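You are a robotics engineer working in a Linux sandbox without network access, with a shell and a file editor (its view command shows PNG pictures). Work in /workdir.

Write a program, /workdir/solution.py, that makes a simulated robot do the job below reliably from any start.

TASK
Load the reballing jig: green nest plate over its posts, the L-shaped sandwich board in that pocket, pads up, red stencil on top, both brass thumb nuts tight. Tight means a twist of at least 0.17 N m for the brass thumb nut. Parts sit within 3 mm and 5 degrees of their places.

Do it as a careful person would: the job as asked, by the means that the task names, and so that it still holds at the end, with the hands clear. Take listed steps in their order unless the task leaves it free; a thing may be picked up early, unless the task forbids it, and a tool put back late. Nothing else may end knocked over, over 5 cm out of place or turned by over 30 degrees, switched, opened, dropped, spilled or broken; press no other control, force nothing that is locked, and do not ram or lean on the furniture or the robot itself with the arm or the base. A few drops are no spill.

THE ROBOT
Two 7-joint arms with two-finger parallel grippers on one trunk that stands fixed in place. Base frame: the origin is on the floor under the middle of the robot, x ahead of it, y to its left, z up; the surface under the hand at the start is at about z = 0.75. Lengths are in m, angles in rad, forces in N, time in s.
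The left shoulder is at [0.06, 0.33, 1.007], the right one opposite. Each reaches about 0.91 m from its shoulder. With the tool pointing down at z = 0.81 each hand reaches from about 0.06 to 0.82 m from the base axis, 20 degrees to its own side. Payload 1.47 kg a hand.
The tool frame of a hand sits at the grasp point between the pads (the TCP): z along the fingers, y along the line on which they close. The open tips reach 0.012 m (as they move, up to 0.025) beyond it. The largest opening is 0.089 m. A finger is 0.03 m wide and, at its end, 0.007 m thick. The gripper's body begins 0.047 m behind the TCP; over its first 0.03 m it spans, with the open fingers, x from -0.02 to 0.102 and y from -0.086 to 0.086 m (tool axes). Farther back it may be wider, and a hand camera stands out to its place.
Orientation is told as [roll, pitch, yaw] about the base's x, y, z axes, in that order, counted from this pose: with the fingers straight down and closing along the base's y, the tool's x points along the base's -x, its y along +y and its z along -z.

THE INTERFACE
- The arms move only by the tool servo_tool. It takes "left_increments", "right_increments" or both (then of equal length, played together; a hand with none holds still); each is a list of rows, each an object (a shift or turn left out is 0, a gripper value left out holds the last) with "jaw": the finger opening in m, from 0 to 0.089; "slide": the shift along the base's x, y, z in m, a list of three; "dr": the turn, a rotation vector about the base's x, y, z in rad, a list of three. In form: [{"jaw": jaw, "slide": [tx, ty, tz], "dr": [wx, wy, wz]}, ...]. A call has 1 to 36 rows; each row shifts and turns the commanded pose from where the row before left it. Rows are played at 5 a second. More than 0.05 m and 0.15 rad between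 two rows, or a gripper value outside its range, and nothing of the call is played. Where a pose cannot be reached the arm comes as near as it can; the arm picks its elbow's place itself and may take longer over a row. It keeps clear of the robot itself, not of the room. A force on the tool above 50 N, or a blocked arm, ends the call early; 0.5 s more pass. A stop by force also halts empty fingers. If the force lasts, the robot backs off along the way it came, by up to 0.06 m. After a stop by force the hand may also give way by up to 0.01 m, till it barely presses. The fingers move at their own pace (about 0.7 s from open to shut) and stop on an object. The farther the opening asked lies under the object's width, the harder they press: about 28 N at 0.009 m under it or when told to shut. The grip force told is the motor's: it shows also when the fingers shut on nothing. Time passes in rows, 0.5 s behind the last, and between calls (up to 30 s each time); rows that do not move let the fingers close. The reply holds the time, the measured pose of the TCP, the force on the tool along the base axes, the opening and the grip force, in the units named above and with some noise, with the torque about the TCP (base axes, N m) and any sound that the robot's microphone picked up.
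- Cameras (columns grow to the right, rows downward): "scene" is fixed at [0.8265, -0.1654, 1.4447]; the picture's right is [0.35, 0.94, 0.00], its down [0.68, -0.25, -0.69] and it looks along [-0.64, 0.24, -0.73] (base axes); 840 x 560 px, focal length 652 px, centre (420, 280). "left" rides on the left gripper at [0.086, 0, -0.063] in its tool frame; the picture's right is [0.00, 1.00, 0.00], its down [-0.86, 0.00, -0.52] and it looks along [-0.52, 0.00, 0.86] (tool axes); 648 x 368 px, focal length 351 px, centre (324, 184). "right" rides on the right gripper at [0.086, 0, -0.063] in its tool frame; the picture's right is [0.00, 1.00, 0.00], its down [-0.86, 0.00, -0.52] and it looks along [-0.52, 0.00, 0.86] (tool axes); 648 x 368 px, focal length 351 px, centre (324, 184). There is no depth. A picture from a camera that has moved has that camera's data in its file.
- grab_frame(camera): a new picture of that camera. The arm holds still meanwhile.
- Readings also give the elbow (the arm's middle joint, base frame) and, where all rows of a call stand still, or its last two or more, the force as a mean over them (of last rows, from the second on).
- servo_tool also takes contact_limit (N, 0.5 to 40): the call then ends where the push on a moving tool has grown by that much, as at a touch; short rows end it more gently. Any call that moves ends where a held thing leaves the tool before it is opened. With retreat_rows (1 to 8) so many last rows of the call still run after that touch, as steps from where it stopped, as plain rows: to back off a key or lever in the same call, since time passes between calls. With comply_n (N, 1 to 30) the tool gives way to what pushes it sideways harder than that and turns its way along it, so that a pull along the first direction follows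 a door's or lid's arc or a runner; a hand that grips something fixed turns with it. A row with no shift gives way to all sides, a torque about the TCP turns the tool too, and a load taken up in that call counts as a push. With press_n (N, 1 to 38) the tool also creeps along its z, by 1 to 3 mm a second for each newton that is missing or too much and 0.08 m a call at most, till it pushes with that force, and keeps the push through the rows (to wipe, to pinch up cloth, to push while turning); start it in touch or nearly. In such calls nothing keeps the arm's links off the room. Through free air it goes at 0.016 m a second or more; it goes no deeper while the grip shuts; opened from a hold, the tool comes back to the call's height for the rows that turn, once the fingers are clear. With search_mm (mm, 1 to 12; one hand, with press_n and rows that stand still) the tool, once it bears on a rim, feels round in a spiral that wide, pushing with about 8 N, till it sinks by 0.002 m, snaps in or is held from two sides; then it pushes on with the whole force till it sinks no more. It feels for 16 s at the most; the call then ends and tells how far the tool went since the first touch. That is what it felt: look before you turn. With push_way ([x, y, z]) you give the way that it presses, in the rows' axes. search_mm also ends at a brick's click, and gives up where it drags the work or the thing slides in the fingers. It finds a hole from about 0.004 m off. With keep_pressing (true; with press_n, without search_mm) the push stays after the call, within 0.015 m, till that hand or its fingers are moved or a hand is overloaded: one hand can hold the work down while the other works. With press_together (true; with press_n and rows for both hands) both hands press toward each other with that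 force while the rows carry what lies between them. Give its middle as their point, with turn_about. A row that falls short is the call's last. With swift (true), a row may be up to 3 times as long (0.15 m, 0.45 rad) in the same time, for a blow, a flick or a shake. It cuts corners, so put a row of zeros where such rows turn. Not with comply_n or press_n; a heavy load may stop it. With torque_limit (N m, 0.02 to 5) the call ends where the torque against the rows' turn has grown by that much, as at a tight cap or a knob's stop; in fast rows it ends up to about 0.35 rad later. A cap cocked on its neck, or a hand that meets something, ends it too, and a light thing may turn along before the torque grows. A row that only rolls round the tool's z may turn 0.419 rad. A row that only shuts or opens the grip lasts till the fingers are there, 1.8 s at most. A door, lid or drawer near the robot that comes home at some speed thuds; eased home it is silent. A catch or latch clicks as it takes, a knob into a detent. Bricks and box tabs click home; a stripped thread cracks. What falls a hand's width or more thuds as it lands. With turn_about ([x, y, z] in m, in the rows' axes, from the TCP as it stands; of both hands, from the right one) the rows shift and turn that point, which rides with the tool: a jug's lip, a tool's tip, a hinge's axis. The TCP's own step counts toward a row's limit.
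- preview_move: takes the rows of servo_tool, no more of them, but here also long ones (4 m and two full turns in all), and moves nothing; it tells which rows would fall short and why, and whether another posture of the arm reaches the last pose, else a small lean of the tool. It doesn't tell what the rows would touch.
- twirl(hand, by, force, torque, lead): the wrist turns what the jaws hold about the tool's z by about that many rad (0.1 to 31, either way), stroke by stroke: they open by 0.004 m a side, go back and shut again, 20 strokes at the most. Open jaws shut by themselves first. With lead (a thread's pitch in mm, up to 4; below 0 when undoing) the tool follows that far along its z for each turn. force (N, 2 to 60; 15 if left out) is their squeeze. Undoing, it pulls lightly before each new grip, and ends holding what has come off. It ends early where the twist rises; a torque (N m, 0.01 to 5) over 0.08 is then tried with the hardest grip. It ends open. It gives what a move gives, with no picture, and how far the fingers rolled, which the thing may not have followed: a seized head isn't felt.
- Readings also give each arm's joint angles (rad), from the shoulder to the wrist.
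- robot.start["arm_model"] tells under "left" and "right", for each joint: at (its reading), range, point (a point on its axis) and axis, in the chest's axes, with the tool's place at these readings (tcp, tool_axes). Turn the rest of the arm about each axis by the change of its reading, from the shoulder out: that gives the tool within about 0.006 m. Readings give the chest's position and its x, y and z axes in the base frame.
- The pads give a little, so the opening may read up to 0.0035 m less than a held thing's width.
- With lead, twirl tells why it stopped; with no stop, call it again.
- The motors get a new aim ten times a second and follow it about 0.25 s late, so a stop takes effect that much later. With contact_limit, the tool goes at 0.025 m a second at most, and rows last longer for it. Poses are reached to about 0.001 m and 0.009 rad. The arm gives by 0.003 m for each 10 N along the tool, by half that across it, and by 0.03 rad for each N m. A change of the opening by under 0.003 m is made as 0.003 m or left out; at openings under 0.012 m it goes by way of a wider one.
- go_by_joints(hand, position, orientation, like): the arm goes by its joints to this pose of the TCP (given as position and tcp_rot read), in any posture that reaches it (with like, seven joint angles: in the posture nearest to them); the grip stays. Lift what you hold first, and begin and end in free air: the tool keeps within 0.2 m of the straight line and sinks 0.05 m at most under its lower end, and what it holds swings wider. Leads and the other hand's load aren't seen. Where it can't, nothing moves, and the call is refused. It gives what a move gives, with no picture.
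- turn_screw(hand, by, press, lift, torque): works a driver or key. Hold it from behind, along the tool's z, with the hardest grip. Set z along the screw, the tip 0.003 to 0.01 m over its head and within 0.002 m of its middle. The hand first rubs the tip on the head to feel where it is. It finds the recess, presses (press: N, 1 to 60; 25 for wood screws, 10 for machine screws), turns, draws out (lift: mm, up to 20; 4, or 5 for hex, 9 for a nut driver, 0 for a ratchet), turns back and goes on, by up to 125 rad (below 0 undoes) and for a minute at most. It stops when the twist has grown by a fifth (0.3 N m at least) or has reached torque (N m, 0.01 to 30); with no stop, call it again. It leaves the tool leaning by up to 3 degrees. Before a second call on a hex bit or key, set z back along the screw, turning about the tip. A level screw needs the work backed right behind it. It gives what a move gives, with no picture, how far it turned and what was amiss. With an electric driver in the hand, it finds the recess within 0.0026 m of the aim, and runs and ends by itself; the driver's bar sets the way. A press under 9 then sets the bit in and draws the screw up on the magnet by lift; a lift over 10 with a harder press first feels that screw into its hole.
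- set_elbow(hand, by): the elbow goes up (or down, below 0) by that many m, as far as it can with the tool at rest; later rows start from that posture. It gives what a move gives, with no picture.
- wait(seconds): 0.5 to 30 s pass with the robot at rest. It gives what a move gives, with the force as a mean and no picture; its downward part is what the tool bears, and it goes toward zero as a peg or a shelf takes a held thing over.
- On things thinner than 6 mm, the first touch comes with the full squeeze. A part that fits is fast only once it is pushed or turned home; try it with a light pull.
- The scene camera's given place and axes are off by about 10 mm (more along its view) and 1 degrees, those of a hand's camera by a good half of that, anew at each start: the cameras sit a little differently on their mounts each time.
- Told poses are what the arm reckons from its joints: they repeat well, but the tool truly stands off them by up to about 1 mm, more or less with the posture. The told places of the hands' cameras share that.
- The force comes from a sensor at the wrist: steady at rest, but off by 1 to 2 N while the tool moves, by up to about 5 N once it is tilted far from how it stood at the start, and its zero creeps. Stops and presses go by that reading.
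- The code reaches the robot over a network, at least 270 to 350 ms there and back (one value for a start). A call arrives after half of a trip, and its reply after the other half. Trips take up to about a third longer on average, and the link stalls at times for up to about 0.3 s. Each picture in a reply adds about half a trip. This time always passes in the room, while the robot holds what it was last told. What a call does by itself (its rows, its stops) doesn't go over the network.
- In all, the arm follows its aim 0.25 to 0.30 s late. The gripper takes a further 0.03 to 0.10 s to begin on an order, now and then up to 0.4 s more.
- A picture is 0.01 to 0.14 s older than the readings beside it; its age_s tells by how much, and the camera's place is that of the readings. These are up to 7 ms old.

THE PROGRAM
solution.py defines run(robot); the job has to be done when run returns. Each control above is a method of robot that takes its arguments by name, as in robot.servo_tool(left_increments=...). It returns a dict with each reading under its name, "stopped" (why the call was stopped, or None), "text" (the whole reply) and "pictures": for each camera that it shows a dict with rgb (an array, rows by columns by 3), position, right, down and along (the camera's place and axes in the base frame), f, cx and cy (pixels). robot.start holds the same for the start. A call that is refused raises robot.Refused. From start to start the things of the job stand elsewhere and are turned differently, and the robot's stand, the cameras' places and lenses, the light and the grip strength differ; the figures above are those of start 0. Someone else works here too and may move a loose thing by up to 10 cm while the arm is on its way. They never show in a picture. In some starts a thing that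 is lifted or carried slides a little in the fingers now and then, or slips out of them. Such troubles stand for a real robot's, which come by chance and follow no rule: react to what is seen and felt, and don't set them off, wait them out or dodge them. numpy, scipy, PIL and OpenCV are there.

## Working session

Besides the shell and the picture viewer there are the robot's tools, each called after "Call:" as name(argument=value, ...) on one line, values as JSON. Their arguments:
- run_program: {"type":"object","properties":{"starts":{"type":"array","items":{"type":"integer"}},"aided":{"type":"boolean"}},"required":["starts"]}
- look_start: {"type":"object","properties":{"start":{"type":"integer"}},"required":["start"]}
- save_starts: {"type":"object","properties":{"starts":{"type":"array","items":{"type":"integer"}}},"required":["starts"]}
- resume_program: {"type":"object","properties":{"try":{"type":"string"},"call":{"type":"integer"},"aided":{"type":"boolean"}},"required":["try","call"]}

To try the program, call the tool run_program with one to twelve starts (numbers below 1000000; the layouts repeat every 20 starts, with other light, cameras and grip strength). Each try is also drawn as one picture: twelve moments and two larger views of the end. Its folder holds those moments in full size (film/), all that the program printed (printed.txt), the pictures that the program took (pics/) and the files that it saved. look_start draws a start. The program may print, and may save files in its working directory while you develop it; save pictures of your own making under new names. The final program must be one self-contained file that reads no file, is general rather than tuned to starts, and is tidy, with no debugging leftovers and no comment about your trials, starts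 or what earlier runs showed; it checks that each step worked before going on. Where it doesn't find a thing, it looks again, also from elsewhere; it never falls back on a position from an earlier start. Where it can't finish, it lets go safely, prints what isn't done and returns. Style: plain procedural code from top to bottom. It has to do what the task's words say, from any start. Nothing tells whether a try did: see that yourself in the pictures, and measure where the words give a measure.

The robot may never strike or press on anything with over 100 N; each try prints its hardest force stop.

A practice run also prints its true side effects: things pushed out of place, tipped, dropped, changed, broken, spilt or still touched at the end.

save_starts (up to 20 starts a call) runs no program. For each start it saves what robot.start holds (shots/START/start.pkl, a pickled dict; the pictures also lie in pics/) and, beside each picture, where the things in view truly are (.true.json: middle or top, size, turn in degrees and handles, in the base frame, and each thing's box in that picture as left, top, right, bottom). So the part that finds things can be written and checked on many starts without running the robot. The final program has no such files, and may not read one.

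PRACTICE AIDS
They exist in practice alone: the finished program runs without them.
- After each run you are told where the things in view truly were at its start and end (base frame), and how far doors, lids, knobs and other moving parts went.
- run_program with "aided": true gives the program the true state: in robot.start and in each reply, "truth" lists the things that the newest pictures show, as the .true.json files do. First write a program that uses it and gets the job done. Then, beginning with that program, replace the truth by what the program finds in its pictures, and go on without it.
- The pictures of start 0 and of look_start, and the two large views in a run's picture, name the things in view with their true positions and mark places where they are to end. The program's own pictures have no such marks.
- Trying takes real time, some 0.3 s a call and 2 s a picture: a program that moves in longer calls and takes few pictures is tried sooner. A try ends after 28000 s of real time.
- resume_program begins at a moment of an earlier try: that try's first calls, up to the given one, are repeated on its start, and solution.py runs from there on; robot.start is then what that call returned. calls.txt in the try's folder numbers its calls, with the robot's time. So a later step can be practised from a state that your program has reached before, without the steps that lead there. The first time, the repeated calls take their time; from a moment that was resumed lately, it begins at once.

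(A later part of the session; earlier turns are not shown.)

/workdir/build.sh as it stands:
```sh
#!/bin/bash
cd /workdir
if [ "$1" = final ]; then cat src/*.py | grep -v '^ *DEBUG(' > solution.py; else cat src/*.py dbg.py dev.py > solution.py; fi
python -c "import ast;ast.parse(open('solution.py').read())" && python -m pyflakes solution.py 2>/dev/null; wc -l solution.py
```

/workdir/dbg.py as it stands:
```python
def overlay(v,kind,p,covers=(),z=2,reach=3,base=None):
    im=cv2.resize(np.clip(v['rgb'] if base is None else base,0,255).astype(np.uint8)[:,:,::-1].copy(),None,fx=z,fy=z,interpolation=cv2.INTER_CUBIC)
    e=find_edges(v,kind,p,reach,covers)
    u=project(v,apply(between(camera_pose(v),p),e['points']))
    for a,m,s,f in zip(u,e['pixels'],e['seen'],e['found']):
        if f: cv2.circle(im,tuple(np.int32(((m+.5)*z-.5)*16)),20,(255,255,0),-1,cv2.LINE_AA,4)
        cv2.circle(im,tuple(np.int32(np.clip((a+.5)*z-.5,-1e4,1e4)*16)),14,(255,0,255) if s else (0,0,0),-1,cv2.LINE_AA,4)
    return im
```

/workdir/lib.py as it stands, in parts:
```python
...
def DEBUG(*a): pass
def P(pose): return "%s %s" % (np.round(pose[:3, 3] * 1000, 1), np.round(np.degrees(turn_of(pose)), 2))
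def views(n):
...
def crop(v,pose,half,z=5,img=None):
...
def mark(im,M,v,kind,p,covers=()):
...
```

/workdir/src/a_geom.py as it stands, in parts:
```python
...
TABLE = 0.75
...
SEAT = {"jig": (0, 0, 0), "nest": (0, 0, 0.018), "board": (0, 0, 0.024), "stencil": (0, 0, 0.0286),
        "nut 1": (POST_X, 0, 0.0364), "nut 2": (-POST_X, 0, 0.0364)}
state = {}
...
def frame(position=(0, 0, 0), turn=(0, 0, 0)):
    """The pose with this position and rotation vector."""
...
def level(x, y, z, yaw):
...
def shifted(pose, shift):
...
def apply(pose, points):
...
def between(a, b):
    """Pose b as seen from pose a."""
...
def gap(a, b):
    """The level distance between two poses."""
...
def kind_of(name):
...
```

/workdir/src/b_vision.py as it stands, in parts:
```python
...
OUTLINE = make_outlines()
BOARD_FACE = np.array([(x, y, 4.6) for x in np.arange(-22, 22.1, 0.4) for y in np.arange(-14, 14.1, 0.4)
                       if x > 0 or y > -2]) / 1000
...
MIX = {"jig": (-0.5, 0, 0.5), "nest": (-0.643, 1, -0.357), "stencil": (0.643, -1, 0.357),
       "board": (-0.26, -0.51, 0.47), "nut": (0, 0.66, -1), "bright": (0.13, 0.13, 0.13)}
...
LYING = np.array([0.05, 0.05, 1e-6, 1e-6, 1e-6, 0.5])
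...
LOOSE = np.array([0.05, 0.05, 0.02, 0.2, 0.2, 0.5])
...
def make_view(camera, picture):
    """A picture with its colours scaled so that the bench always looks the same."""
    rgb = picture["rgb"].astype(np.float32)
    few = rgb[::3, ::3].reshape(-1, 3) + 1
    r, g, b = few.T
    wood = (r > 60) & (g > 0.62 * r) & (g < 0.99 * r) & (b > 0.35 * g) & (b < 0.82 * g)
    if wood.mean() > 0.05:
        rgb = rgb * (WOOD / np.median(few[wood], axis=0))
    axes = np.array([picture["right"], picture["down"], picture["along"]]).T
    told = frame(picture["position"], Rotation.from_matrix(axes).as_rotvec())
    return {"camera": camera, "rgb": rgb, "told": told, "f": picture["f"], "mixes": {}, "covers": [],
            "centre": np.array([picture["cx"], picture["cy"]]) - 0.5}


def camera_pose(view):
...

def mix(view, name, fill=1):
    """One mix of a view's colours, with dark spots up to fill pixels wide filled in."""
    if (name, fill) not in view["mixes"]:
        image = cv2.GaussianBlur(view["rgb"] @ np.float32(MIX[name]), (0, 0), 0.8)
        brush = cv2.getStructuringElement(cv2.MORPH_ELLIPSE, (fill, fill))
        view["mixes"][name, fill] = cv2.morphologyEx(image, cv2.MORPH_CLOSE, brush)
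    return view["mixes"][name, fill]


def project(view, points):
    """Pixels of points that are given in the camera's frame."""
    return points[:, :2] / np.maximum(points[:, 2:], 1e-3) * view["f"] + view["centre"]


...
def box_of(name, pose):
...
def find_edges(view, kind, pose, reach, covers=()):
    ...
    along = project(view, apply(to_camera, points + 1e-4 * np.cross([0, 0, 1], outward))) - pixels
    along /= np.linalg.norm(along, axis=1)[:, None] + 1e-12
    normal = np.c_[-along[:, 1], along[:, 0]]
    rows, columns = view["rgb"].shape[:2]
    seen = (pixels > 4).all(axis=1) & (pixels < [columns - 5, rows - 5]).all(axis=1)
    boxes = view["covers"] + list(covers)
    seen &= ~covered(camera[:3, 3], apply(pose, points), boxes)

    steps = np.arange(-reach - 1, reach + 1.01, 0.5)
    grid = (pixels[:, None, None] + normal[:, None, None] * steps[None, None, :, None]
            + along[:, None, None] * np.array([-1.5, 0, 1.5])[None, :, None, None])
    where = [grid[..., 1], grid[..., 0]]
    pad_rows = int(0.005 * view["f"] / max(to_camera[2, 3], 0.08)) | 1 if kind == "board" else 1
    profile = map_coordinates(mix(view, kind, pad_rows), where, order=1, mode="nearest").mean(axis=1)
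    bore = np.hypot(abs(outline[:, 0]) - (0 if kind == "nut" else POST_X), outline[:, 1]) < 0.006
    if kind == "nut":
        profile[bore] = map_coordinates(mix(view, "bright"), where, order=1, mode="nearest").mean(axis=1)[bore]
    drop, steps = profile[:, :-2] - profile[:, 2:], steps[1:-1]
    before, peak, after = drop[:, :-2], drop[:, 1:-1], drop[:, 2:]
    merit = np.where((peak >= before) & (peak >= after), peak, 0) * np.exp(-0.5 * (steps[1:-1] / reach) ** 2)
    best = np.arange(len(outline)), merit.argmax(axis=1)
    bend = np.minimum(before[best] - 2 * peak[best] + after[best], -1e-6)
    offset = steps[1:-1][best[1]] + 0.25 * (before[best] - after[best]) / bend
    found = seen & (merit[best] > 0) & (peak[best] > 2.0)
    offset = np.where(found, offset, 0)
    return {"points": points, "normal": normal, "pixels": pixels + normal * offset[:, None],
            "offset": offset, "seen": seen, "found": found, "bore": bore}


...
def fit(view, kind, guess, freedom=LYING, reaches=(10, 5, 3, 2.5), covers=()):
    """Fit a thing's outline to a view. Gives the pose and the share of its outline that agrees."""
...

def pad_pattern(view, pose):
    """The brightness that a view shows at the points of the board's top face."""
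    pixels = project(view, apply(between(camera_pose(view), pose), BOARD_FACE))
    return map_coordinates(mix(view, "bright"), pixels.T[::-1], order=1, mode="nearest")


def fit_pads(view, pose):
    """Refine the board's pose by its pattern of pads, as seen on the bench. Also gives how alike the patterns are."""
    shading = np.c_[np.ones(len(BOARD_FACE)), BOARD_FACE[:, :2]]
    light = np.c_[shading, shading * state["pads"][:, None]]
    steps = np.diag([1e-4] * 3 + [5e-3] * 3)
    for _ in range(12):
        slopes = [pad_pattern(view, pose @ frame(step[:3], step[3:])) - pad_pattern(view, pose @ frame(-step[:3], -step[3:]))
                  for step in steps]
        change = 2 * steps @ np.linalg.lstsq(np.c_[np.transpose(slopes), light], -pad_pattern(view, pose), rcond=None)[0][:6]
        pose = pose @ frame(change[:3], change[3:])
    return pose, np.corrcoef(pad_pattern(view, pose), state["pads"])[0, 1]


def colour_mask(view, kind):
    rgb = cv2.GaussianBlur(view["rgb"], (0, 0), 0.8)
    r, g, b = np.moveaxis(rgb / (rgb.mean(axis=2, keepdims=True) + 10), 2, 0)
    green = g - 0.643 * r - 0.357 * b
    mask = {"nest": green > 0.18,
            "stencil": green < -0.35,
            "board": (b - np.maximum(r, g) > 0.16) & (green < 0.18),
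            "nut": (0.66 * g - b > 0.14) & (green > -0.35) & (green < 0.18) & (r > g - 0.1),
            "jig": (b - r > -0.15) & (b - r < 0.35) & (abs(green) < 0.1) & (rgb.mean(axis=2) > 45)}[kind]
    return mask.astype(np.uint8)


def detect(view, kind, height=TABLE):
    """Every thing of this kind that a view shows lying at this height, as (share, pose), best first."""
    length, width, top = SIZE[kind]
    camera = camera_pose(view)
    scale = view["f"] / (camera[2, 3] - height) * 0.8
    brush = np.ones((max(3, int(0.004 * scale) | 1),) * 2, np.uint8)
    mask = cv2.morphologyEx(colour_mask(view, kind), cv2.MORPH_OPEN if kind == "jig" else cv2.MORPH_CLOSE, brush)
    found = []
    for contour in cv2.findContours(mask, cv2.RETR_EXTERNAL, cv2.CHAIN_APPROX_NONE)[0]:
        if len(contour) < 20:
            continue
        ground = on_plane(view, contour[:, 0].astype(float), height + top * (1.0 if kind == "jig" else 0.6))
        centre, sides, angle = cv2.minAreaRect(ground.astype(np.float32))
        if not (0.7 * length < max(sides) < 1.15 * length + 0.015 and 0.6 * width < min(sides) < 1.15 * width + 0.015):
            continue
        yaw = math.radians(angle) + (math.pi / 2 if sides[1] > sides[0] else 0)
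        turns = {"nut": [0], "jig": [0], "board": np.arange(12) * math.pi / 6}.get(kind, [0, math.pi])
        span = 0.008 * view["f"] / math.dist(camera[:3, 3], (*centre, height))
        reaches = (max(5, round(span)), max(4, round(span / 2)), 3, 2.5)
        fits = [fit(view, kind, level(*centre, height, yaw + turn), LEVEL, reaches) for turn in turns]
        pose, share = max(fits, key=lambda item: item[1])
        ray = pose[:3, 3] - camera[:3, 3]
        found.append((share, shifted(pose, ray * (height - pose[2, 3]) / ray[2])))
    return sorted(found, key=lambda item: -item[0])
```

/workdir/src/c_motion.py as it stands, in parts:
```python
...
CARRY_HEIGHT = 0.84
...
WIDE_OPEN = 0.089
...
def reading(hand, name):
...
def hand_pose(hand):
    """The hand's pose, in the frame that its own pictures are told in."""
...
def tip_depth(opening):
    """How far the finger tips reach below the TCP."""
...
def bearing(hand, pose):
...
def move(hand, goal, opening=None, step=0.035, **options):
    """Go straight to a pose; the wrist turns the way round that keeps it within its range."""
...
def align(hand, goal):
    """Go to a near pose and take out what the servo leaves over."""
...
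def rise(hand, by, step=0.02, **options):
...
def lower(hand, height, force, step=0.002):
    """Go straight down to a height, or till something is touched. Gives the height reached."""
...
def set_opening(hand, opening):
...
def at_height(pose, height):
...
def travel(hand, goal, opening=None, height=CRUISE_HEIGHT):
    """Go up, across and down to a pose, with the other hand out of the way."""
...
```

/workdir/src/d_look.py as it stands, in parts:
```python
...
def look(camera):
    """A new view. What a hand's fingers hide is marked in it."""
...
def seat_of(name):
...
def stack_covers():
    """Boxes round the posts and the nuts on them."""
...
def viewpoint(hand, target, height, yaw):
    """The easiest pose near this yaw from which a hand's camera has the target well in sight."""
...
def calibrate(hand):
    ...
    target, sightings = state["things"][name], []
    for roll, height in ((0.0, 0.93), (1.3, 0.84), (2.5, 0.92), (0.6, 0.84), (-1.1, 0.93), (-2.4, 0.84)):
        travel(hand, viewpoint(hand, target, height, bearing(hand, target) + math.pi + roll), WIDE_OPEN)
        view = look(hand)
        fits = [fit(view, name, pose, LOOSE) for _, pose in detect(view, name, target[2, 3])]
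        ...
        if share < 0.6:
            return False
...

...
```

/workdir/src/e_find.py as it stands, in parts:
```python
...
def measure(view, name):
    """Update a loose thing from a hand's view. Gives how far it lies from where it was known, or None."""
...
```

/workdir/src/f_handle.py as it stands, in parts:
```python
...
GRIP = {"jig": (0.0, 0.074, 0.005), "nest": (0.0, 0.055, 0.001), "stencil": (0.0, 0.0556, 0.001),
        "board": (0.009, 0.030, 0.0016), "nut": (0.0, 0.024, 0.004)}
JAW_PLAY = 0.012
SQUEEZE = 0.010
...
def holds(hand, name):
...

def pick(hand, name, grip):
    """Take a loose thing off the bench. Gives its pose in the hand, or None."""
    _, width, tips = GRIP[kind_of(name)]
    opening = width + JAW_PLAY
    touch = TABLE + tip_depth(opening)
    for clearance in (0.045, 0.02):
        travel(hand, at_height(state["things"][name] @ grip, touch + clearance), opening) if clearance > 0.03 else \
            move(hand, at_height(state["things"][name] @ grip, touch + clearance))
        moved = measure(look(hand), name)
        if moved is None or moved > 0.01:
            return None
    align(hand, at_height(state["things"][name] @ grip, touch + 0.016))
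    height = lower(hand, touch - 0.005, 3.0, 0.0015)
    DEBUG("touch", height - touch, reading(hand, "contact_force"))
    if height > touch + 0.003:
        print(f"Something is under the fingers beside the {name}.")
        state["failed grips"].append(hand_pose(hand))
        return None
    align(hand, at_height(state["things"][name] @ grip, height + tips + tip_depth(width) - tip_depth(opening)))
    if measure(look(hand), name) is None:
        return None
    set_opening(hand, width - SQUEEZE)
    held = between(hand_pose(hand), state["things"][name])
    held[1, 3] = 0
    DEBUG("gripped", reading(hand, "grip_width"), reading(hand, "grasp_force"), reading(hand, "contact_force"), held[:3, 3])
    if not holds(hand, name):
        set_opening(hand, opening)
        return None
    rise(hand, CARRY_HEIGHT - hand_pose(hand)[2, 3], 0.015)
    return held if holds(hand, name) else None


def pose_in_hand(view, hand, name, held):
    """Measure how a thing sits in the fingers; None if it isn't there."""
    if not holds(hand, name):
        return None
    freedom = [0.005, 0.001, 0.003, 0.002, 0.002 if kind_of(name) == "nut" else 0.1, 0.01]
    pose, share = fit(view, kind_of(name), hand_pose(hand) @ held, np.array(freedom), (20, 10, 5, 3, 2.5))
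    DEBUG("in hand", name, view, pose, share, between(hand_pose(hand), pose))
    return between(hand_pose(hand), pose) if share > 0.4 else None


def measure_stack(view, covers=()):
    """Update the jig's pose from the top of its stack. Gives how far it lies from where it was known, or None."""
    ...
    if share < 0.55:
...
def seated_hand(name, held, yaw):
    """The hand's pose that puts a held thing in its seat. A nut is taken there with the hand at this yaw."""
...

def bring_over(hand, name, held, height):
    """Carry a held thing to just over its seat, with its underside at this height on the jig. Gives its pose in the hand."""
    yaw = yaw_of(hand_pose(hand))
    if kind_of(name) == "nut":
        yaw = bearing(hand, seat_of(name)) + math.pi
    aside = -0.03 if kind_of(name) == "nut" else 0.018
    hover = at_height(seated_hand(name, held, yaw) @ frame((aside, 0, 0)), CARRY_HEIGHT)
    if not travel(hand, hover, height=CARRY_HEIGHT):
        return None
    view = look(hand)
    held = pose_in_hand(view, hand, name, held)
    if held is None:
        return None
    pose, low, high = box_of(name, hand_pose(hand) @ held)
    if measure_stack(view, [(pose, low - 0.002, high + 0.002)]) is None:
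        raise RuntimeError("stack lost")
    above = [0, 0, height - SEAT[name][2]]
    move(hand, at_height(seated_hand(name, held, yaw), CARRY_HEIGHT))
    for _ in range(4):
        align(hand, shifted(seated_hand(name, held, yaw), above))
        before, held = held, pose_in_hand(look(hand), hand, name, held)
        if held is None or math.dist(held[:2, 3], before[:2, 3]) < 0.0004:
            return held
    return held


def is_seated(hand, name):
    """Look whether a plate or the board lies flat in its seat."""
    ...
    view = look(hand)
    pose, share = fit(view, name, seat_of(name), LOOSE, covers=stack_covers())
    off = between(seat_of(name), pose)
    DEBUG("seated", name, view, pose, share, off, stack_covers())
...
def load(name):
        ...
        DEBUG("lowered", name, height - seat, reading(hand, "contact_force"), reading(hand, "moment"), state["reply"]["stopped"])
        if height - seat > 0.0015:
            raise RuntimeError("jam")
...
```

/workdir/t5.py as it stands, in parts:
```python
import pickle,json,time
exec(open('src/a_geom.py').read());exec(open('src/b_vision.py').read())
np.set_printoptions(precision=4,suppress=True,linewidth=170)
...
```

```bash
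cd /workdir; python - <<'E'
s=open('src/f_handle.py').read()
a=s.index('def pick(hand');b=s.index('def measure_stack')
s=s[:a]+'''def pick(hand, name, grip):
    """Take a loose thing off the bench. Gives its pose in the hand, or None."""
    _, width, tips = GRIP[kind_of(name)]
    opening = width + JAW_PLAY
    touch = TABLE + tip_depth(opening)
    if not travel(hand, at_height(state["things"][name] @ grip, touch + 0.03), opening):
        return None
    view = look(hand)
    moved = measure(view, name)
    if moved is None or moved > 0.01:
        return None
    if name == "board":
        state["pads"] = pad_pattern(view, state["things"][name])
    align(hand, at_height(state["things"][name] @ grip, touch + 0.02))
    height = lower(hand, touch - 0.005, 3.0, 0.0015)
    DEBUG("touch", height - touch, reading(hand, "contact_force"))
    if height > touch + 0.003:
        print(f"Something is under the fingers beside the {name}.")
        state["failed grips"].append(hand_pose(hand))
        return None
    rise(hand, tips + tip_depth(width) - tip_depth(opening))
    DEBUG("risen", hand_pose(hand)[2, 3] - height, tips + tip_depth(width) - tip_depth(opening))
    set_opening(hand, width - SQUEEZE)
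    DEBUG("gripped", reading(hand, "grip_width"), reading(hand, "grasp_force"), reading(hand, "contact_force"))
    if not holds(hand, name) or measure(look(hand), name) is None:
        set_opening(hand, opening)
        return None
    held = between(hand_pose(hand), state["things"][name])
    if kind_of(name) == "nut":
        held = frame(held[:3, 3])
    DEBUG("held", held[:3, 3])
    rise(hand, CARRY_HEIGHT - hand_pose(hand)[2, 3], 0.015)
    return held if holds(hand, name) else None


def pose_in_hand(view, hand, name, held):
    """Measure how a thing sits in the fingers; None if it isn't there."""
    if not holds(hand, name):
        return None
    kind = kind_of(name)
    pitch = 1e-6 if kind == "nut" else 0.1
    pose, _ = fit(view, kind, hand_pose(hand) @ held, np.array([0.005, 1e-6, 0.002, 1e-6, pitch, 1e-6]), (20, 10, 5))
    pose, share = fit(view, kind, pose, np.array([0.005, 0.001, 0.002, 1e-6, pitch, 0.01]), (3, 2.5))
    if name == "board":
        pose, share = fit_pads(view, pose)
    DEBUG("in hand", name, view, pose, share, between(hand_pose(hand), pose))
    return between(hand_pose(hand), pose) if share > 0.5 else None


'''+s[b:]
s=s.replace('"board": (0.009, 0.030, 0.0016)','"board": (0.009, 0.030, 0.0008)')
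s=s.replace('''    pose, share = fit(view, name, seat_of(name), LOOSE, covers=stack_covers())
''','''    pose, share = fit(view, name, seat_of(name), LYING if name == "board" else LOOSE, covers=stack_covers())
    if name == "board":
        pose, share = fit_pads(view, pose)
''')
s=s.replace("if height - seat > 0.0015:","if height - seat > 0.0025:")
open('src/f_handle.py','w').write(s)
s=open('src/d_look.py').read()
s=s.replace('''    for roll, height in ((0.0, 0.93), (1.3, 0.84), (2.5, 0.92), (0.6, 0.84), (-1.1, 0.93), (-2.4, 0.84)):
        travel(hand, viewpoint(hand, target, height, bearing(hand, target) + math.pi + roll), WIDE_OPEN)
''','''    for roll, height, aside in ((2.4, 0.93, 0), (1.2, 0.85, 0), (0, 0.92, 0.06), (0, 0.92, -0.06), (-1.2, 0.93, 0), (-2.4, 0.85, 0)):
        yaw = bearing(hand, target) + math.pi + roll
        travel(hand, viewpoint(hand, level(*target[:3, 3], yaw) @ frame((0, aside, 0)), height, yaw), WIDE_OPEN)
''')
open('src/d_look.py','w').write(s)
E
./build.sh
```

```text
955 solution.py
```

Call:
run_program(starts=[0], aided=true)

```text
start 0: the program ran to its end; ended at 178 s after 102 calls; force stops 0; side effects: none; picture: runs/008_start0/film.png
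truly, at the start (base frame, m): green nest plate middle [0.326, 0.09, 0.755], turned -95.0 degrees; sandwich board middle [0.456, -0.174, 0.752], turned -45.0 degrees; red stencil middle [0.296, -0.083, 0.754], turned -177.0 degrees; brass thumb nut middle [0.257, 0.042, 0.757], turned -71.0 degrees; brass thumb nut middle [0.425, 0.125, 0.757], turned 32.0 degrees; drinking glass middle [0.512, 0.305, 0.793], turned 90.0 degrees; reballing jig middle [0.415, 0.02, 0.774], turned -90.0 degrees; battery charger plug middle [0.58, 0.39, 0.806], turned 0.0 degrees; polishing cloth middle [0.564, 0.056, 0.75], its own corners [[0.649, 0.016, 0.751], [0.603, 0.136, 0.75], [0.482, 0.096, 0.751], [0.528, -0.024, 0.75]], 100% lying open; board brush middle [0.54, -0.178, 0.753], turned 121.0 degrees; battery charger cord middle [0.655, 0.293, 0.759]; spare battery middle [0.695, 0.225, 0.752], turned 86.0 degrees; spare battery middle [0.7, 0.145, 0.752], turned 93.0 degrees; press weight middle [0.615, -0.24, 0.776], turned 66.0 degrees; steel parts dish middle [0.615, -0.065, 0.758], turned 90.0 degrees
truly, at the end (base frame, m): green nest plate middle [0.415, 0.02, 0.773], turned -90.0 degrees; sandwich board middle [0.415, 0.02, 0.776], turned -90.0 degrees; red stencil middle [0.296, -0.083, 0.754], turned -177.0 degrees; brass thumb nut middle [0.257, 0.042, 0.757], turned -71.0 degrees; brass thumb nut middle [0.425, 0.125, 0.757], turned 32.0 degrees; reballing jig middle [0.415, 0.02, 0.774], turned -90.0 degrees; polishing cloth middle [0.564, 0.056, 0.75], its own corners [[0.649, 0.016, 0.751], [0.603, 0.136, 0.75], [0.482, 0.096, 0.751], [0.528, -0.024, 0.75]], 100% lying open; steel parts dish middle [0.615, -0.065, 0.758], turned 90.0 degrees; board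 brush middle [0.54, -0.178, 0.753], turned 121.0 degrees; drinking glass middle [0.512, 0.305, 0.793], turned 90.0 degrees; spare battery middle [0.7, 0.145, 0.752], turned 93.0 degrees; spare battery middle [0.695, 0.225, 0.752], turned 86.0 degrees; battery charger cord middle [0.655, 0.293, 0.759]; battery charger plug middle [0.58, 0.39, 0.806], turned 0.0 degrees
left [325.7  88.2 750. ] [ 0.   -0.   84.51] share 0.94 
[66] touch 0.0013 [0.3, 0.3, 0.3]
[67] risen 0.0034 0.0035
[70] gripped 0.0547 26.0 [0.1, 0.3, -0.2]
[70] #5 measure nest left [326.1  88.1 750. ] [ 0.   -0.   84.62] share 0.92 
[70] held [ 0.0004  0.     -0.024 ]
[74] #6 in hand nest left [416.2  36.4 815.6] [-0.04 -0.5  89.6 ] share 0.92 | [  0.3   0.2 -23.4] [-0.23 -0.69 -0.01]
[74] #7 stack jig left [414.9  18.4 750. ] [-0.   -0.   89.89] share 0.86 | [-0.4  0.5 -0. ] [ 0.   -0.    0.03]
[81] #8 in hand nest left [414.6  18.3 800.3] [ 0.42  0.21 89.63] share 0.93 | [  0.2   0.1 -23.4] [-0.23 -0.65  0.03]
[88] lowered nest 0.0005 [0.4, -0.1, 0.1] [-0.06, 0.07, 0.03] stopped in row 26 (left hand): the force on the tool changed by as much as was asked; the commanded pose now lies on the row's line, as far along as the tool got
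[92] #9 seated nest left [415.5  18.5 768.3] [-0.   -0.08 89.68] share 1.00 | [ 0.1 -0.6  0.3] [-0.05 -0.05 -0.21]
The nest is in its place.
The right camera fits its views to 0.45 px.
[135] #10 measure board right [ 456.9 -173.5  750. ] [  0.     0.   135.08] share 0.72 
[138] #11 measure board right [ 404.4 -149.7  750. ] [  0.     0.   133.73] share 1.00 
[142] #12 measure board right [ 404.8 -149.8  750. ] [ -0.     0.   134.11] share 0.71 
[146] #13 measure board right [ 405.  -150.1  750. ] [ -0.     0.   133.86] share 1.00 
[156] touch 0.0001 [0.0, -0.1, 0.2]
[157] risen 0.0009 0.0017
[159] gripped 0.0299 26.4 [0.1, -0.3, 0.0]
[159] #14 measure board right [ 405.4 -150.3  750. ] [ -0.     0.   134.19] share 0.98 
[159] held [ 0.0088  0.0004 -0.0259]
[164] #15 in hand board right [414.    1.  814.4] [-0.44 -0.04 89.84] share 0.87 | [  8.6   0.3 -25.8] [   0.58    0.02 -179.57]
[164] #16 stack nest right [415.4  17.8 768. ] [-0.   -0.   89.94] share 0.97 | [-0.6 -0.5  0. ] [-0.   -0.    0.06]
[168] #17 in hand board right [415.8  18.5 779. ] [ 0.29 -0.26 89.85] share 0.87 | [  8.4   0.  -25.7] [   0.52   -0.04 -179.68]
[171] lowered board 0.0013 [-0.2, 0.0, -0.2] [0.04, 0.0, 0.0] stopped in row 8 (right hand): the force on the tool changed by as much as was asked; the commanded pose now lies on the row's line, as far along as the tool got
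[177] #18 seated board right [415.6  15.8 770.5] [-2.54  1.5  90.58] share 0.89 | [-2.  -0.2 -3.5] [-0.66  2.57  0.65]
Stopped: not seated
camera left [ 1.6 -0.9 -0.4] [-0.15 -0.17  0.1 ] [ 0.0001 -0.0015  0.001 ]
camera right [-6. -3. -0.] [-0.29  0.54 -0.27] [ 0.0008 -0.0003 -0.0001]
```

```bash
cd /workdir; cat > t8.py <<'E'
exec(open('lib.py').read())
V=views(8)
for i,v in enumerate(V): print(i,v['camera'],v['time'],P(v['hand']) if v['hand'] is not None else '') if i>20 else 0
p,s=fit(V[-5],'board',level(.405,-.150,.75,np.radians(134)));print(P(p))
state['pads']=pad_pattern(V[-5],p)
v=V[-1]; seat=level(.4154,.0178,.774,np.radians(89.94))
p,s=fit(v,'board',seat);print(P(p),s)
q,c=fit_pads(v,p);print(P(q),c)
q2,c=fit_pads(v,seat);print(P(q2),c)
a,M=crop(v,p,65); b,_=crop(v,p,65,img=mix(v,'board',11)*2+190); c,_=crop(v,p,65,img=mix(v,'nest',1)*-4+190)
cv2.imwrite('v/a.png',np.hstack([mark(a,M,v,'board',p),b,c]))
E
python t8.py
```

```text
21 right 134.6 [ 440.6 -153.7  900.8] [ -0.16   0.07 -46.29]
22 right 138.2 [ 450.9 -166.8  803.6] [  0.36   0.11 -44.81]
23 right 142.3 [ 392.2 -137.2  899.2] [ -0.07  -0.16 -46.29]
24 right 145.9 [ 398.6 -143.1  803.9] [  0.04  -0.21 -45.61]
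25 right 159.4 [ 399.1 -144.3  776. ] [  0.09   0.22 -46.12]
26 right 164.3 [413.6   9.5 840.1] [  0.31  -0.14 -90.58]
27 right 168.1 [415.9  26.6 804.8] [  0.54   0.54 -90.47]
28 right 177.1 [416.2  27.4 829.5] [  0.59   0.4  -90.47]
[ 405.  -150.1  750. ] [ -0.     0.   133.86]
[414.6  19.  774. ] [ 0.    0.   90.09] 0.5588235294117647
[415.6  15.8 770.4] [-2.55  1.5  90.58] 0.8917841040275388
[415.7  19.2 774.2] [-0.17 -0.07 90.13] 0.9652658775445732
```

View /workdir/v/a.png

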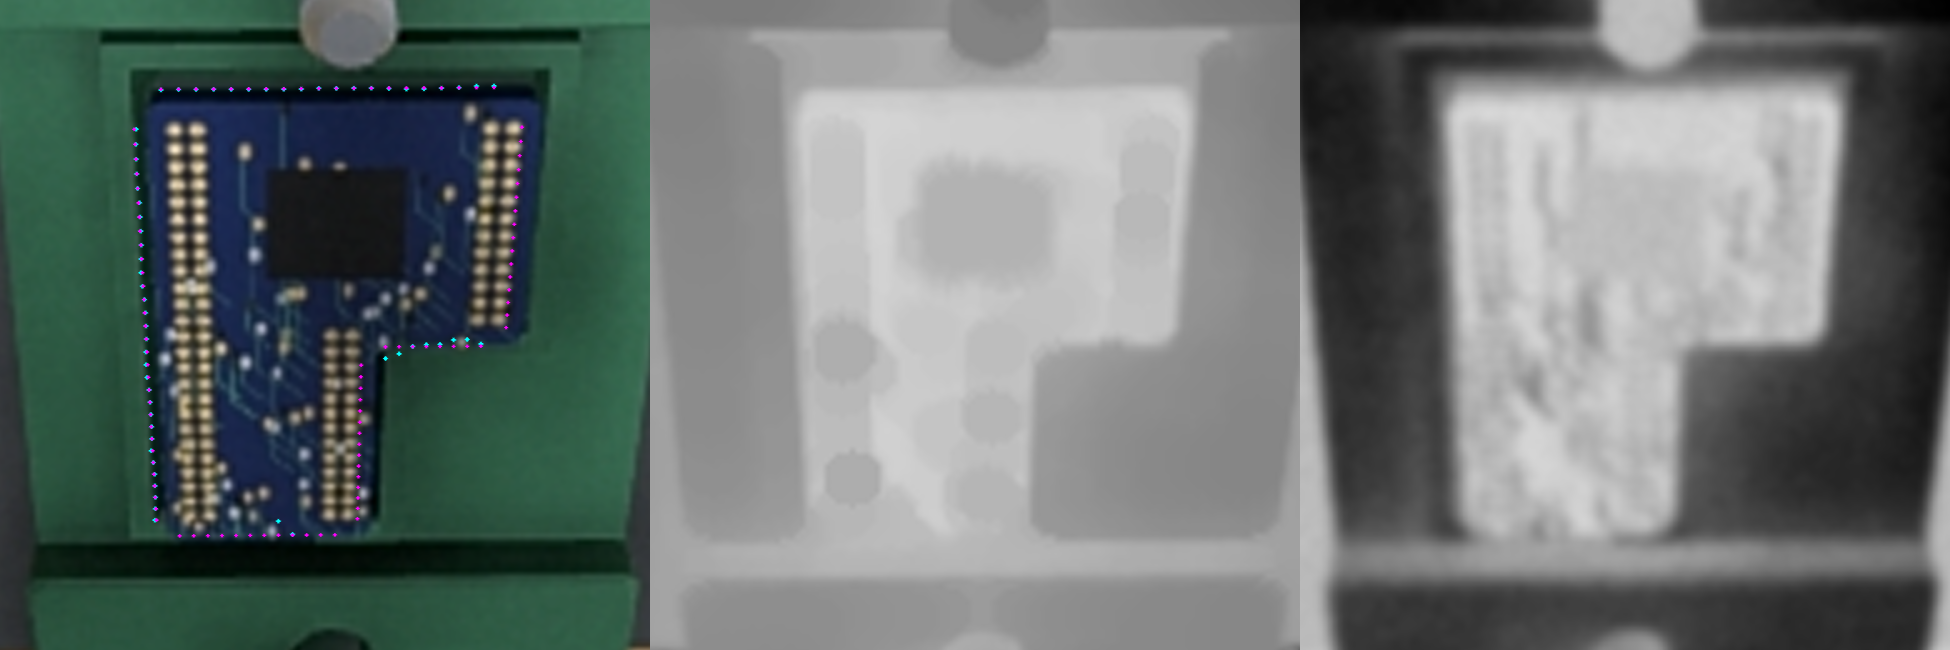

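```bash
cd /workdir; cat > t8.py <<'E'
exec(open('lib.py').read())
V=views(8)
state['things']={'jig':level(.4154,.0185,.75,np.radians(90))};state['loaded']=['jig','nest']
for i in (14,26,27,28):
  v=V[i]
  cov=stack_covers()
  if i in(26,27): cov=cov+[box_of('board',v['hand']@level(.0085,0,-.0258,np.pi))]
  for fr in (LYING,LOOSE):
    p,s=fit(v,'nest',seat_of('nest'),fr,covers=cov);print(i,v['camera'],'nest',P(p),round(s,2))
  p,s=fit(v,'jig',seat_of('jig'),covers=cov+[box_of('nest',seat_of('nest'))]);print(i,v['camera'],'jig',P(p),round(s,2))
ims=[]
for i in (26,28):
  v=V[i];p,s=fit(v,'nest',seat_of('nest'),covers=stack_covers())
  a,M=crop(v,p,140,z=3);ims.append(mark(a,M,v,'nest',p,stack_covers()))
cv2.imwrite('v/a.png',np.hstack(ims))
E
python t8.py
```

```text
14 left nest [415.5  18.7 768. ] [ 0.   -0.   89.67] 1.0
14 left nest [415.5  18.5 768.3] [ 0.01 -0.07 89.67] 1.0
14 left jig [415.3  18.7 750. ] [ 0.    0.   90.07] 1.0
26 right nest [415.4  17.8 768. ] [ 0.   -0.   89.95] 0.96
26 right nest [415.4  17.9 768.7] [-0.14  0.37 89.91] 0.96
26 right jig [414.9  19.9 750. ] [-0.    0.   90.21] 0.83
27 right nest [415.6  20.2 768. ] [ 0.   -0.   89.96] 0.91
27 right nest [415.5  20.2 769.6] [-1.31  1.64 89.87] 0.88
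27 right jig [414.8  19.8 750. ] [-0.    0.   90.15] 0.75
28 right nest [415.6  20.  768. ] [-0.    0.   89.99] 0.98
28 right nest [415.5  20.3 768.7] [ 0.21  0.3  89.95] 0.99
28 right jig [415.   19.7 750. ] [ 0.   -0.   90.22] 0.91
```

View /workdir/v/a.png

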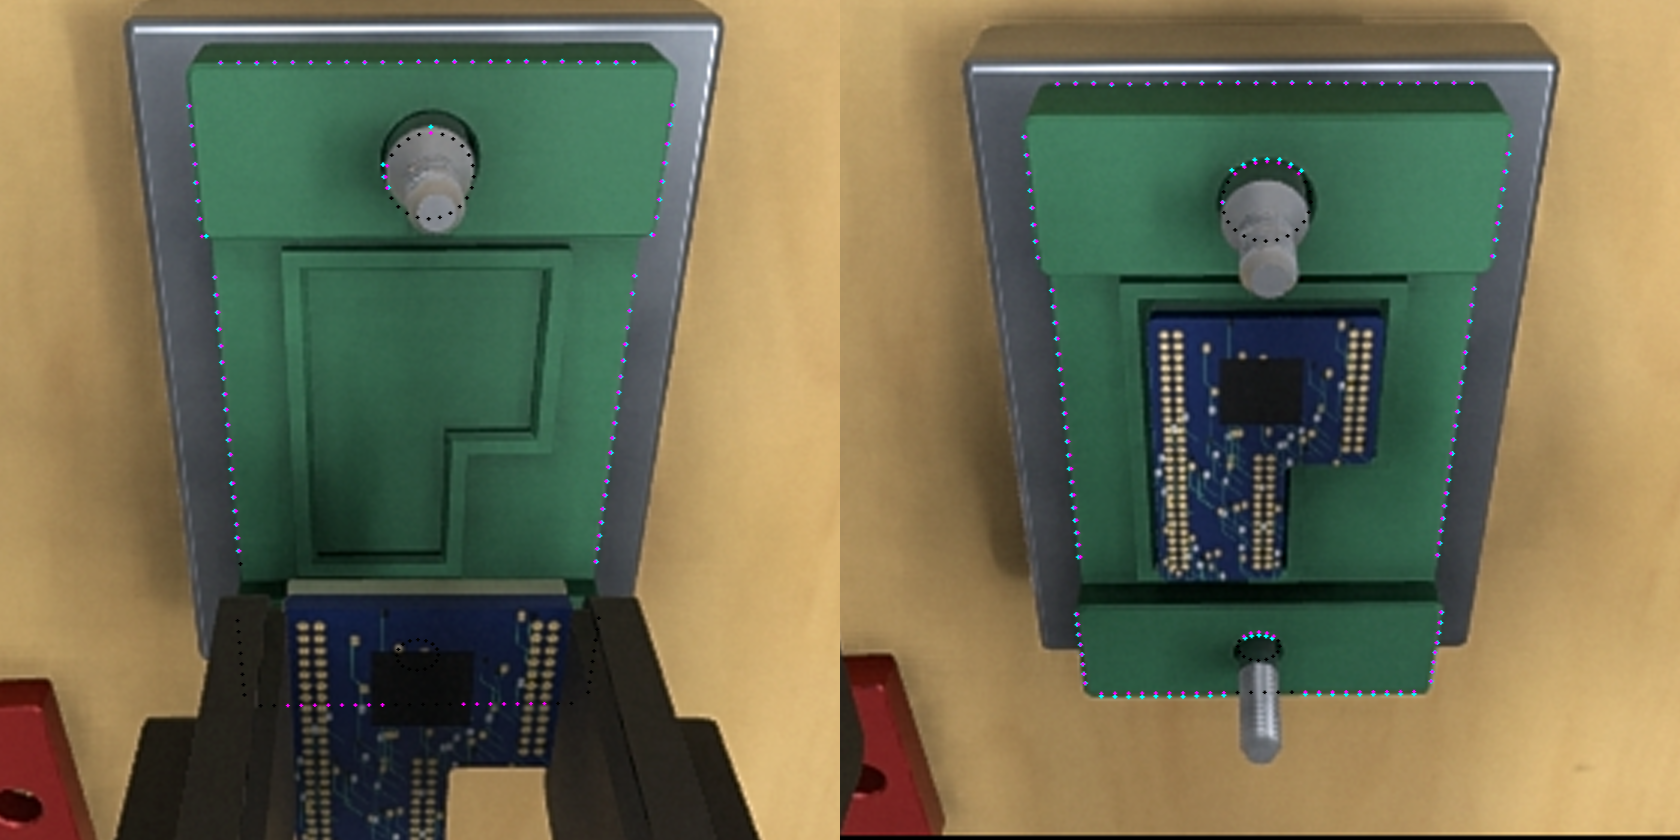

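```bash
cd /workdir; python - <<'E'
s=open('src/b_vision.py').read()
a=s.index('def mix(view');b=s.index('def project(')
s=s[:a]+'''def colour_mask(view, kind):
    rgb = cv2.GaussianBlur(view["rgb"], (0, 0), 0.8)
    r, g, b = np.moveaxis(rgb / (rgb.mean(axis=2, keepdims=True) + 10), 2, 0)
    green = g - 0.643 * r - 0.357 * b
    mask = {"nest": green > 0.18,
            "stencil": green < -0.35,
            "board": (b - np.maximum(r, g) > 0.16) & (green < 0.18),
            "nut": (0.66 * g - b > 0.14) & (green > -0.35) & (green < 0.18) & (r > g - 0.1),
            "jig": (b - r > -0.15) & (b - r < 0.35) & (abs(green) < 0.1) & (rgb.mean(axis=2) > 45)}[kind]
    return mask.astype(np.uint8)


def sample(view, pixels, name, mask=False, fill=1):
    """One mix of a view's colours, or a colour mask, at these pixels; dark spots up to fill wide are filled in."""
    key = name, mask, fill
    if key not in view["layers"]:
        layer = np.float32(colour_mask(view, name)) if mask else view["rgb"] @ np.float32(MIX[name])
        brush = cv2.getStructuringElement(cv2.MORPH_ELLIPSE, (fill, fill))
        view["layers"][key] = cv2.morphologyEx(cv2.GaussianBlur(layer, (0, 0), 0.8), cv2.MORPH_CLOSE, brush)
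    return map_coordinates(view["layers"][key], [pixels[..., 1], pixels[..., 0]], order=1, mode="nearest")


'''+s[b:]
a=s.index('def pad_pattern');b=s.index('def detect(')
s=s[:a]+'''def pad_pattern(view, pose):
    """The board's top face as a view shows it: blurred, and sharp."""
    pixels = project(view, apply(between(camera_pose(view), pose), FACE_GRID.reshape(-1, 3)))
    face = sample(view, pixels, "bright").reshape(ON_FACE.shape) * ON_FACE
    return cv2.GaussianBlur(face, (0, 0), 2.5)[ON_FACE], face[ON_FACE]


def fit_pads(view, pose):
    """Refine the board's pose by its pattern of pads, as seen on the bench. Also gives how alike the patterns are."""
    shading = np.c_[np.ones(ON_FACE.sum()), FACE_GRID[ON_FACE][:, :2]]
    for sharp, steps in ((0, np.diag([2e-4, 2e-4, 0, 0, 0, 1e-2])), (1, np.diag([1e-4] * 3 + [5e-3] * 3))):
        light = np.c_[shading, shading * state["pads"][sharp][:, None]]
        for _ in range(10):
            slopes = [pad_pattern(view, pose @ frame(step[:3], step[3:]))[sharp]
                      - pad_pattern(view, pose @ frame(-step[:3], -step[3:]))[sharp] for step in steps]
            solved = np.linalg.lstsq(np.c_[np.transpose(slopes), light], -pad_pattern(view, pose)[sharp], rcond=None)[0]
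            change = 2 * steps @ solved[:6]
            pose = pose @ frame(change[:3], change[3:])
    return pose, np.corrcoef(pad_pattern(view, pose)[1], state["pads"][1])[0, 1]


'''+s[b:]
a=s.index('BOARD_FACE = ');b=s.index('WOOD = ')
s=s[:a]+'''FACE_GRID = np.array([[(x, y, 4.6) for x in np.linspace(-22, 22, 111)] for y in np.linspace(-14, 14, 71)]) / 1000
ON_FACE = (FACE_GRID[..., 0] > 0) | (FACE_GRID[..., 1] > -0.002)
'''+s[b:]
a=s.index('    steps = np.arange(-reach - 1');b=s.index('    best = np.arange(len(outline))')
s=s[:a]+'''    steps = np.arange(-reach - 1, reach + 1.01, 0.5)
    grid = (pixels[:, None, None] + normal[:, None, None] * steps[None, None, :, None]
            + along[:, None, None] * np.array([-1.5, 0, 1.5])[None, :, None, None])
    pad_rows = int(0.005 * view["f"] / max(to_camera[2, 3], 0.08)) | 1 if kind == "board" else 1
    profile = sample(view, grid, kind, fill=pad_rows).mean(axis=1)
    if kind == "nut":
        bore = np.hypot(outline[:, 0], outline[:, 1]) < 0.006
        profile[bore] = sample(view, grid[bore], "bright").mean(axis=1)
    inside, outside = (sample(view, grid[:, 1, 2:-2] + way * normal[:, None], kind, True, pad_rows) for way in (-2, 2.5))
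    drop, steps = profile[:, :-2] - profile[:, 2:], steps[1:-1]
    before, peak, after = drop[:, :-2], drop[:, 1:-1], drop[:, 2:]
    merit = np.where((peak >= before) & (peak >= after), peak, 0) * np.exp(-0.5 * (steps[1:-1] / reach) ** 2)
    merit *= (0.15 + inside) * (1.15 - outside)
'''+s[b:]
s=s.replace(', "found": found, "bore": bore}',', "found": found}').replace('"mixes": {}','"layers": {}')
open('src/b_vision.py','w').write(s)
s=open('src/d_look.py').read()
s=s.replace('''map_coordinates(mix(view, "bright"), pixels.T[::-1], order=1, mode="nearest")''','sample(view, pixels, "bright")')
open('src/d_look.py','w').write(s)
s=open('src/f_handle.py').read()
a=s.index('def bring_over');b=s.index('def is_seated')
s=s[:a]+'''def bring_over(hand, name, held, height):
    """Carry a held thing to just over its seat, with its underside at this height on the jig. Gives its pose in the hand."""
    yaw = bearing(hand, seat_of(name)) + math.pi
    aside = -0.03 if kind_of(name) == "nut" else 0.018
    hover = at_height(seated_hand(name, held, yaw) @ frame((aside, 0, 0)), CARRY_HEIGHT)
    if not travel(hand, hover, height=CARRY_HEIGHT):
        return None
    for attempt in range(5):
        view = look(hand)
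        held = pose_in_hand(view, hand, name, held)
        if held is None:
            return None
        pose, low, high = box_of(name, hand_pose(hand) @ held)
        if measure_stack(view, [(pose, low - 0.002, high + 0.002)]) is None and attempt == 0:
            raise RuntimeError("stack lost")
        goal = shifted(seated_hand(name, held, yaw), [0, 0, height - SEAT[name][2]])
        if gap(goal, hand_pose(hand)) < 0.0007:
            break
        if attempt == 0:
            move(hand, at_height(goal, CARRY_HEIGHT))
        align(hand, goal)
    return held


'''+s[b:]
open('src/f_handle.py','w').write(s)
E
sed -i 's/"mixes"/"layers"/' dev.py; sed -i "s/'mixes'/'layers'/" lib.py
cat >> t8.py <<'E'
p,s=fit(V[-5],'board',level(.405,-.150,.75,np.radians(134)));print(P(p),s)
state['pads']=pad_pattern(V[-5],p)
v=V[-1]; seat=level(.4154,.0178,.774,np.radians(89.94))
p,s=fit(v,'board',seat);print(P(p),s)
for d in ((0,0,0),(0.0015,0,0),(-0.002,0.001,0),(0,0.002,0),(0,0,.002),(.003,0,0)):
    q,c=fit_pads(v,p@frame(d));print(d,P(q),c)
p,s=fit(V[26],'nest',level(.4154,.0178,.768,np.pi/2),reaches=(14,7,3,2.5),covers=stack_covers());print(P(p),s)
E
python t8.py; ./build.sh
```

```text
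14 left nest [415.5  18.7 768. ] [ 0.   -0.   89.67] 1.0
14 left nest [415.5  18.5 768.3] [ 0.01 -0.07 89.67] 1.0
14 left jig [415.3  18.7 750. ] [ 0.    0.   90.07] 1.0
26 right nest [415.4  20.1 768. ] [ 0.   -0.   89.89] 0.96
26 right nest [415.4  20.1 768.7] [-0.46  0.29 89.88] 0.93
26 right jig [414.9  19.9 750. ] [-0.    0.   90.21] 0.83
27 right nest [415.6  20.2 768. ] [ 0.   -0.   89.96] 0.91
27 right nest [415.4  20.3 768.6] [ 0.2   0.63 89.75] 0.95
27 right jig [414.8  19.8 750. ] [-0.    0.   90.15] 0.75
28 right nest [415.6  20.  768. ] [-0.    0.   89.99] 0.98
28 right nest [415.5  20.3 768.7] [ 0.21  0.29 89.95] 0.99
28 right jig [415.   19.7 750. ] [ 0.   -0.   90.22] 0.91
[ 405.  -150.1  750. ] [ -0.     0.   133.86] 1.0
[416.4  19.  774. ] [ 0.   -0.   90.64] 0.6176470588235294
(0, 0, 0) [415.7  19.2 774.2] [-0.16 -0.07 90.13] 0.9654776583471515
(0.0015, 0, 0) [415.7  19.2 774.2] [-0.16 -0.07 90.13] 0.9654776583143283
(-0.002, 0.001, 0) [415.7  19.2 774.2] [-0.16 -0.07 90.13] 0.9654776584185671
(0, 0.002, 0) [415.7  19.2 774.2] [-0.16 -0.07 90.13] 0.9654776582795774
(0, 0, 0.002) [415.7  19.2 774.2] [-0.16 -0.07 90.13] 0.9654776582822961
(0.003, 0, 0) [415.7  19.2 774.2] [-0.16 -0.07 90.13] 0.9654776581903238
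[415.4  20.1 768. ] [ 0.  -0.  89.9] 0.7818181818181819
957 solution.py
```

Call:
run_program(starts=[0], aided=true)

```text
start 0: the program ran to its end; ended at 515 s after 195 calls; force stops 0; side effects: none; picture: runs/009_start0/film.png
truly, at the start (base frame, m): green nest plate middle [0.326, 0.09, 0.755], turned -95.0 degrees; sandwich board middle [0.456, -0.174, 0.752], turned -45.0 degrees; red stencil middle [0.296, -0.083, 0.754], turned -177.0 degrees; brass thumb nut middle [0.257, 0.042, 0.757], turned -71.0 degrees; brass thumb nut middle [0.425, 0.125, 0.757], turned 32.0 degrees; drinking glass middle [0.512, 0.305, 0.793], turned 90.0 degrees; reballing jig middle [0.415, 0.02, 0.774], turned -90.0 degrees; battery charger plug middle [0.58, 0.39, 0.806], turned 0.0 degrees; polishing cloth middle [0.564, 0.056, 0.75], its own corners [[0.649, 0.016, 0.751], [0.603, 0.136, 0.75], [0.482, 0.096, 0.751], [0.528, -0.024, 0.75]], 100% lying open; board brush middle [0.54, -0.178, 0.753], turned 121.0 degrees; battery charger cord middle [0.655, 0.293, 0.759]; spare battery middle [0.695, 0.225, 0.752], turned 86.0 degrees; spare battery middle [0.7, 0.145, 0.752], turned 93.0 degrees; press weight middle [0.615, -0.24, 0.776], turned 66.0 degrees; steel parts dish middle [0.615, -0.065, 0.758], turned 90.0 degrees
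truly, at the end (base frame, m): green nest plate middle [0.414, 0.021, 0.773], turned -89.0 degrees; red stencil middle [0.414, 0.021, 0.783], turned -89.0 degrees; brass thumb nut middle [0.406, 0.017, 0.787], turned -139.0 degrees; brass thumb nut middle [0.413, 0.06, 0.794], turned -74.0 degrees; drinking glass middle [0.512, 0.305, 0.793], turned 90.0 degrees; battery charger plug middle [0.58, 0.39, 0.806], turned 0.0 degrees
: 0.0887
right_grasp_force: 0.1
right_joint angles: [-0.3, -0.663, -0.012, 2.295, -0.01, 1.506, 0.01]
right_elbow: [-0.0728, -0.2899, 1.27]
chest position: [-0.0001, -0.0, 1.0071]
chest axes: [[1.0, 0.0, 0.0], [0.0, 1.0, 0.0], [0.0, 0.0, 1.0]]
fingers rolled: 3.176
strokes: 4
stopped: the twist at the wrist rose to the torque asked for
[456] #38 measure nut 2 right [256.8  41.7 750. ] [  0.     0.   147.85] share 1.00 
[460] #39 measure nut 2 right [256.9  41.7 750. ] [ -0.     0.   132.85] share 0.95 
[467] touch -0.0001 [0.6, 0.6, 0.1]
[468] risen 0.0043 0.0046
[470] gripped 0.0235 24.0 [0.4, 0.3, -0.3]
[470] #40 measure nut 2 right [256.2  41.7 750. ] [ -0.     0.   132.85] share 0.80 
[470] held [ 0.001   0.0004 -0.0283]
[477] #41 in hand nut 2 right [438.6  -0.7 811.7] [   0.    -0.  -139.4] share 0.81 | [  1.4   0.3 -28.5] [ 0. -0.  0.]
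[477] #42 stack stencil right [414.3  21.4 778.6] [-0.   -0.   91.06] share 0.85 | [3.3 1.6 0. ] [ 0.   -0.    1.15]
[480] #43 in hand nut 2 right [414.7 -17.4 799.7] [   0.     -0.   -138.88] share 0.88 | [  1.5   0.2 -28.6] [ 0.  0. -0.]
[480] #44 stack stencil right [414.6  21.5 778.6] [ 0.   -0.   91.04] share 0.66 | [ 0.1 -0.3  0. ] [ 0.   -0.   -0.02]
[483] lowered nut 2 0.0094 [0.4, 0.0, -0.4] [-0.03, 0.06, 0.01] stopped in row 7 (right hand): the force on the tool changed by as much as was asked; the commanded pose now lies on the row's line, as far along as the tool got
[503] twirl 0.0115 the grip shut on nothing time: 503.4
left_position: [0.3301, 0.4203, 1.0798]
left_tcp_rot: [0.0, -0.003, -2.824]
left_contact_force: [0.3, 0.0, 0.0]
left_mean force: [0.39, 0.06, 0.0]
left_moment: [-0.02, 0.07, 0.01]
left_grip_width: 0.0394
left_grasp_force: 0.0
left_joint angles: [-0.312, -0.656, -0.005, 2.29, -0.005, 1.511, 0.002]
left_elbow: [-0.071, 0.288, 1.2709]
right_position: [0.4147, -0.0155, 0.8265]
right_tcp_rot: [-0.003, -0.002, -2.771]
right_contact_force: [0.5, 0.3, -0.3]
right_mean force: [0.39, 0.34, -0.18]
right_moment: [-0.04, 0.07, 0.0]
right_grip_width: 0.0
right_grasp_force: 23.1
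right_joint angles: [-1.368, -0.466, 2.047, 2.178, 0.579, 0.827, -0.059]
right_elbow: [0.075, -0.1711, 1.258]
chest position: [-0.0001, -0.0, 1.0071]
chest axes: [[1.0, 0.0, 0.0], [0.0, 1.0, 0.0], [0.0, 0.0, 1.0]]
fingers rolled: 3.491
strokes: 2
stopped: the grip shut on nothing
camera left [ 1.5 -1.  -0.3] [-0.18 -0.13  0.11] [ 0.     -0.0019  0.001 ]
camera right [-5.9 -2.8 -0.4] [-0.25  0.52 -0.15] [ 0.0011 -0.0005 -0.    ]
```

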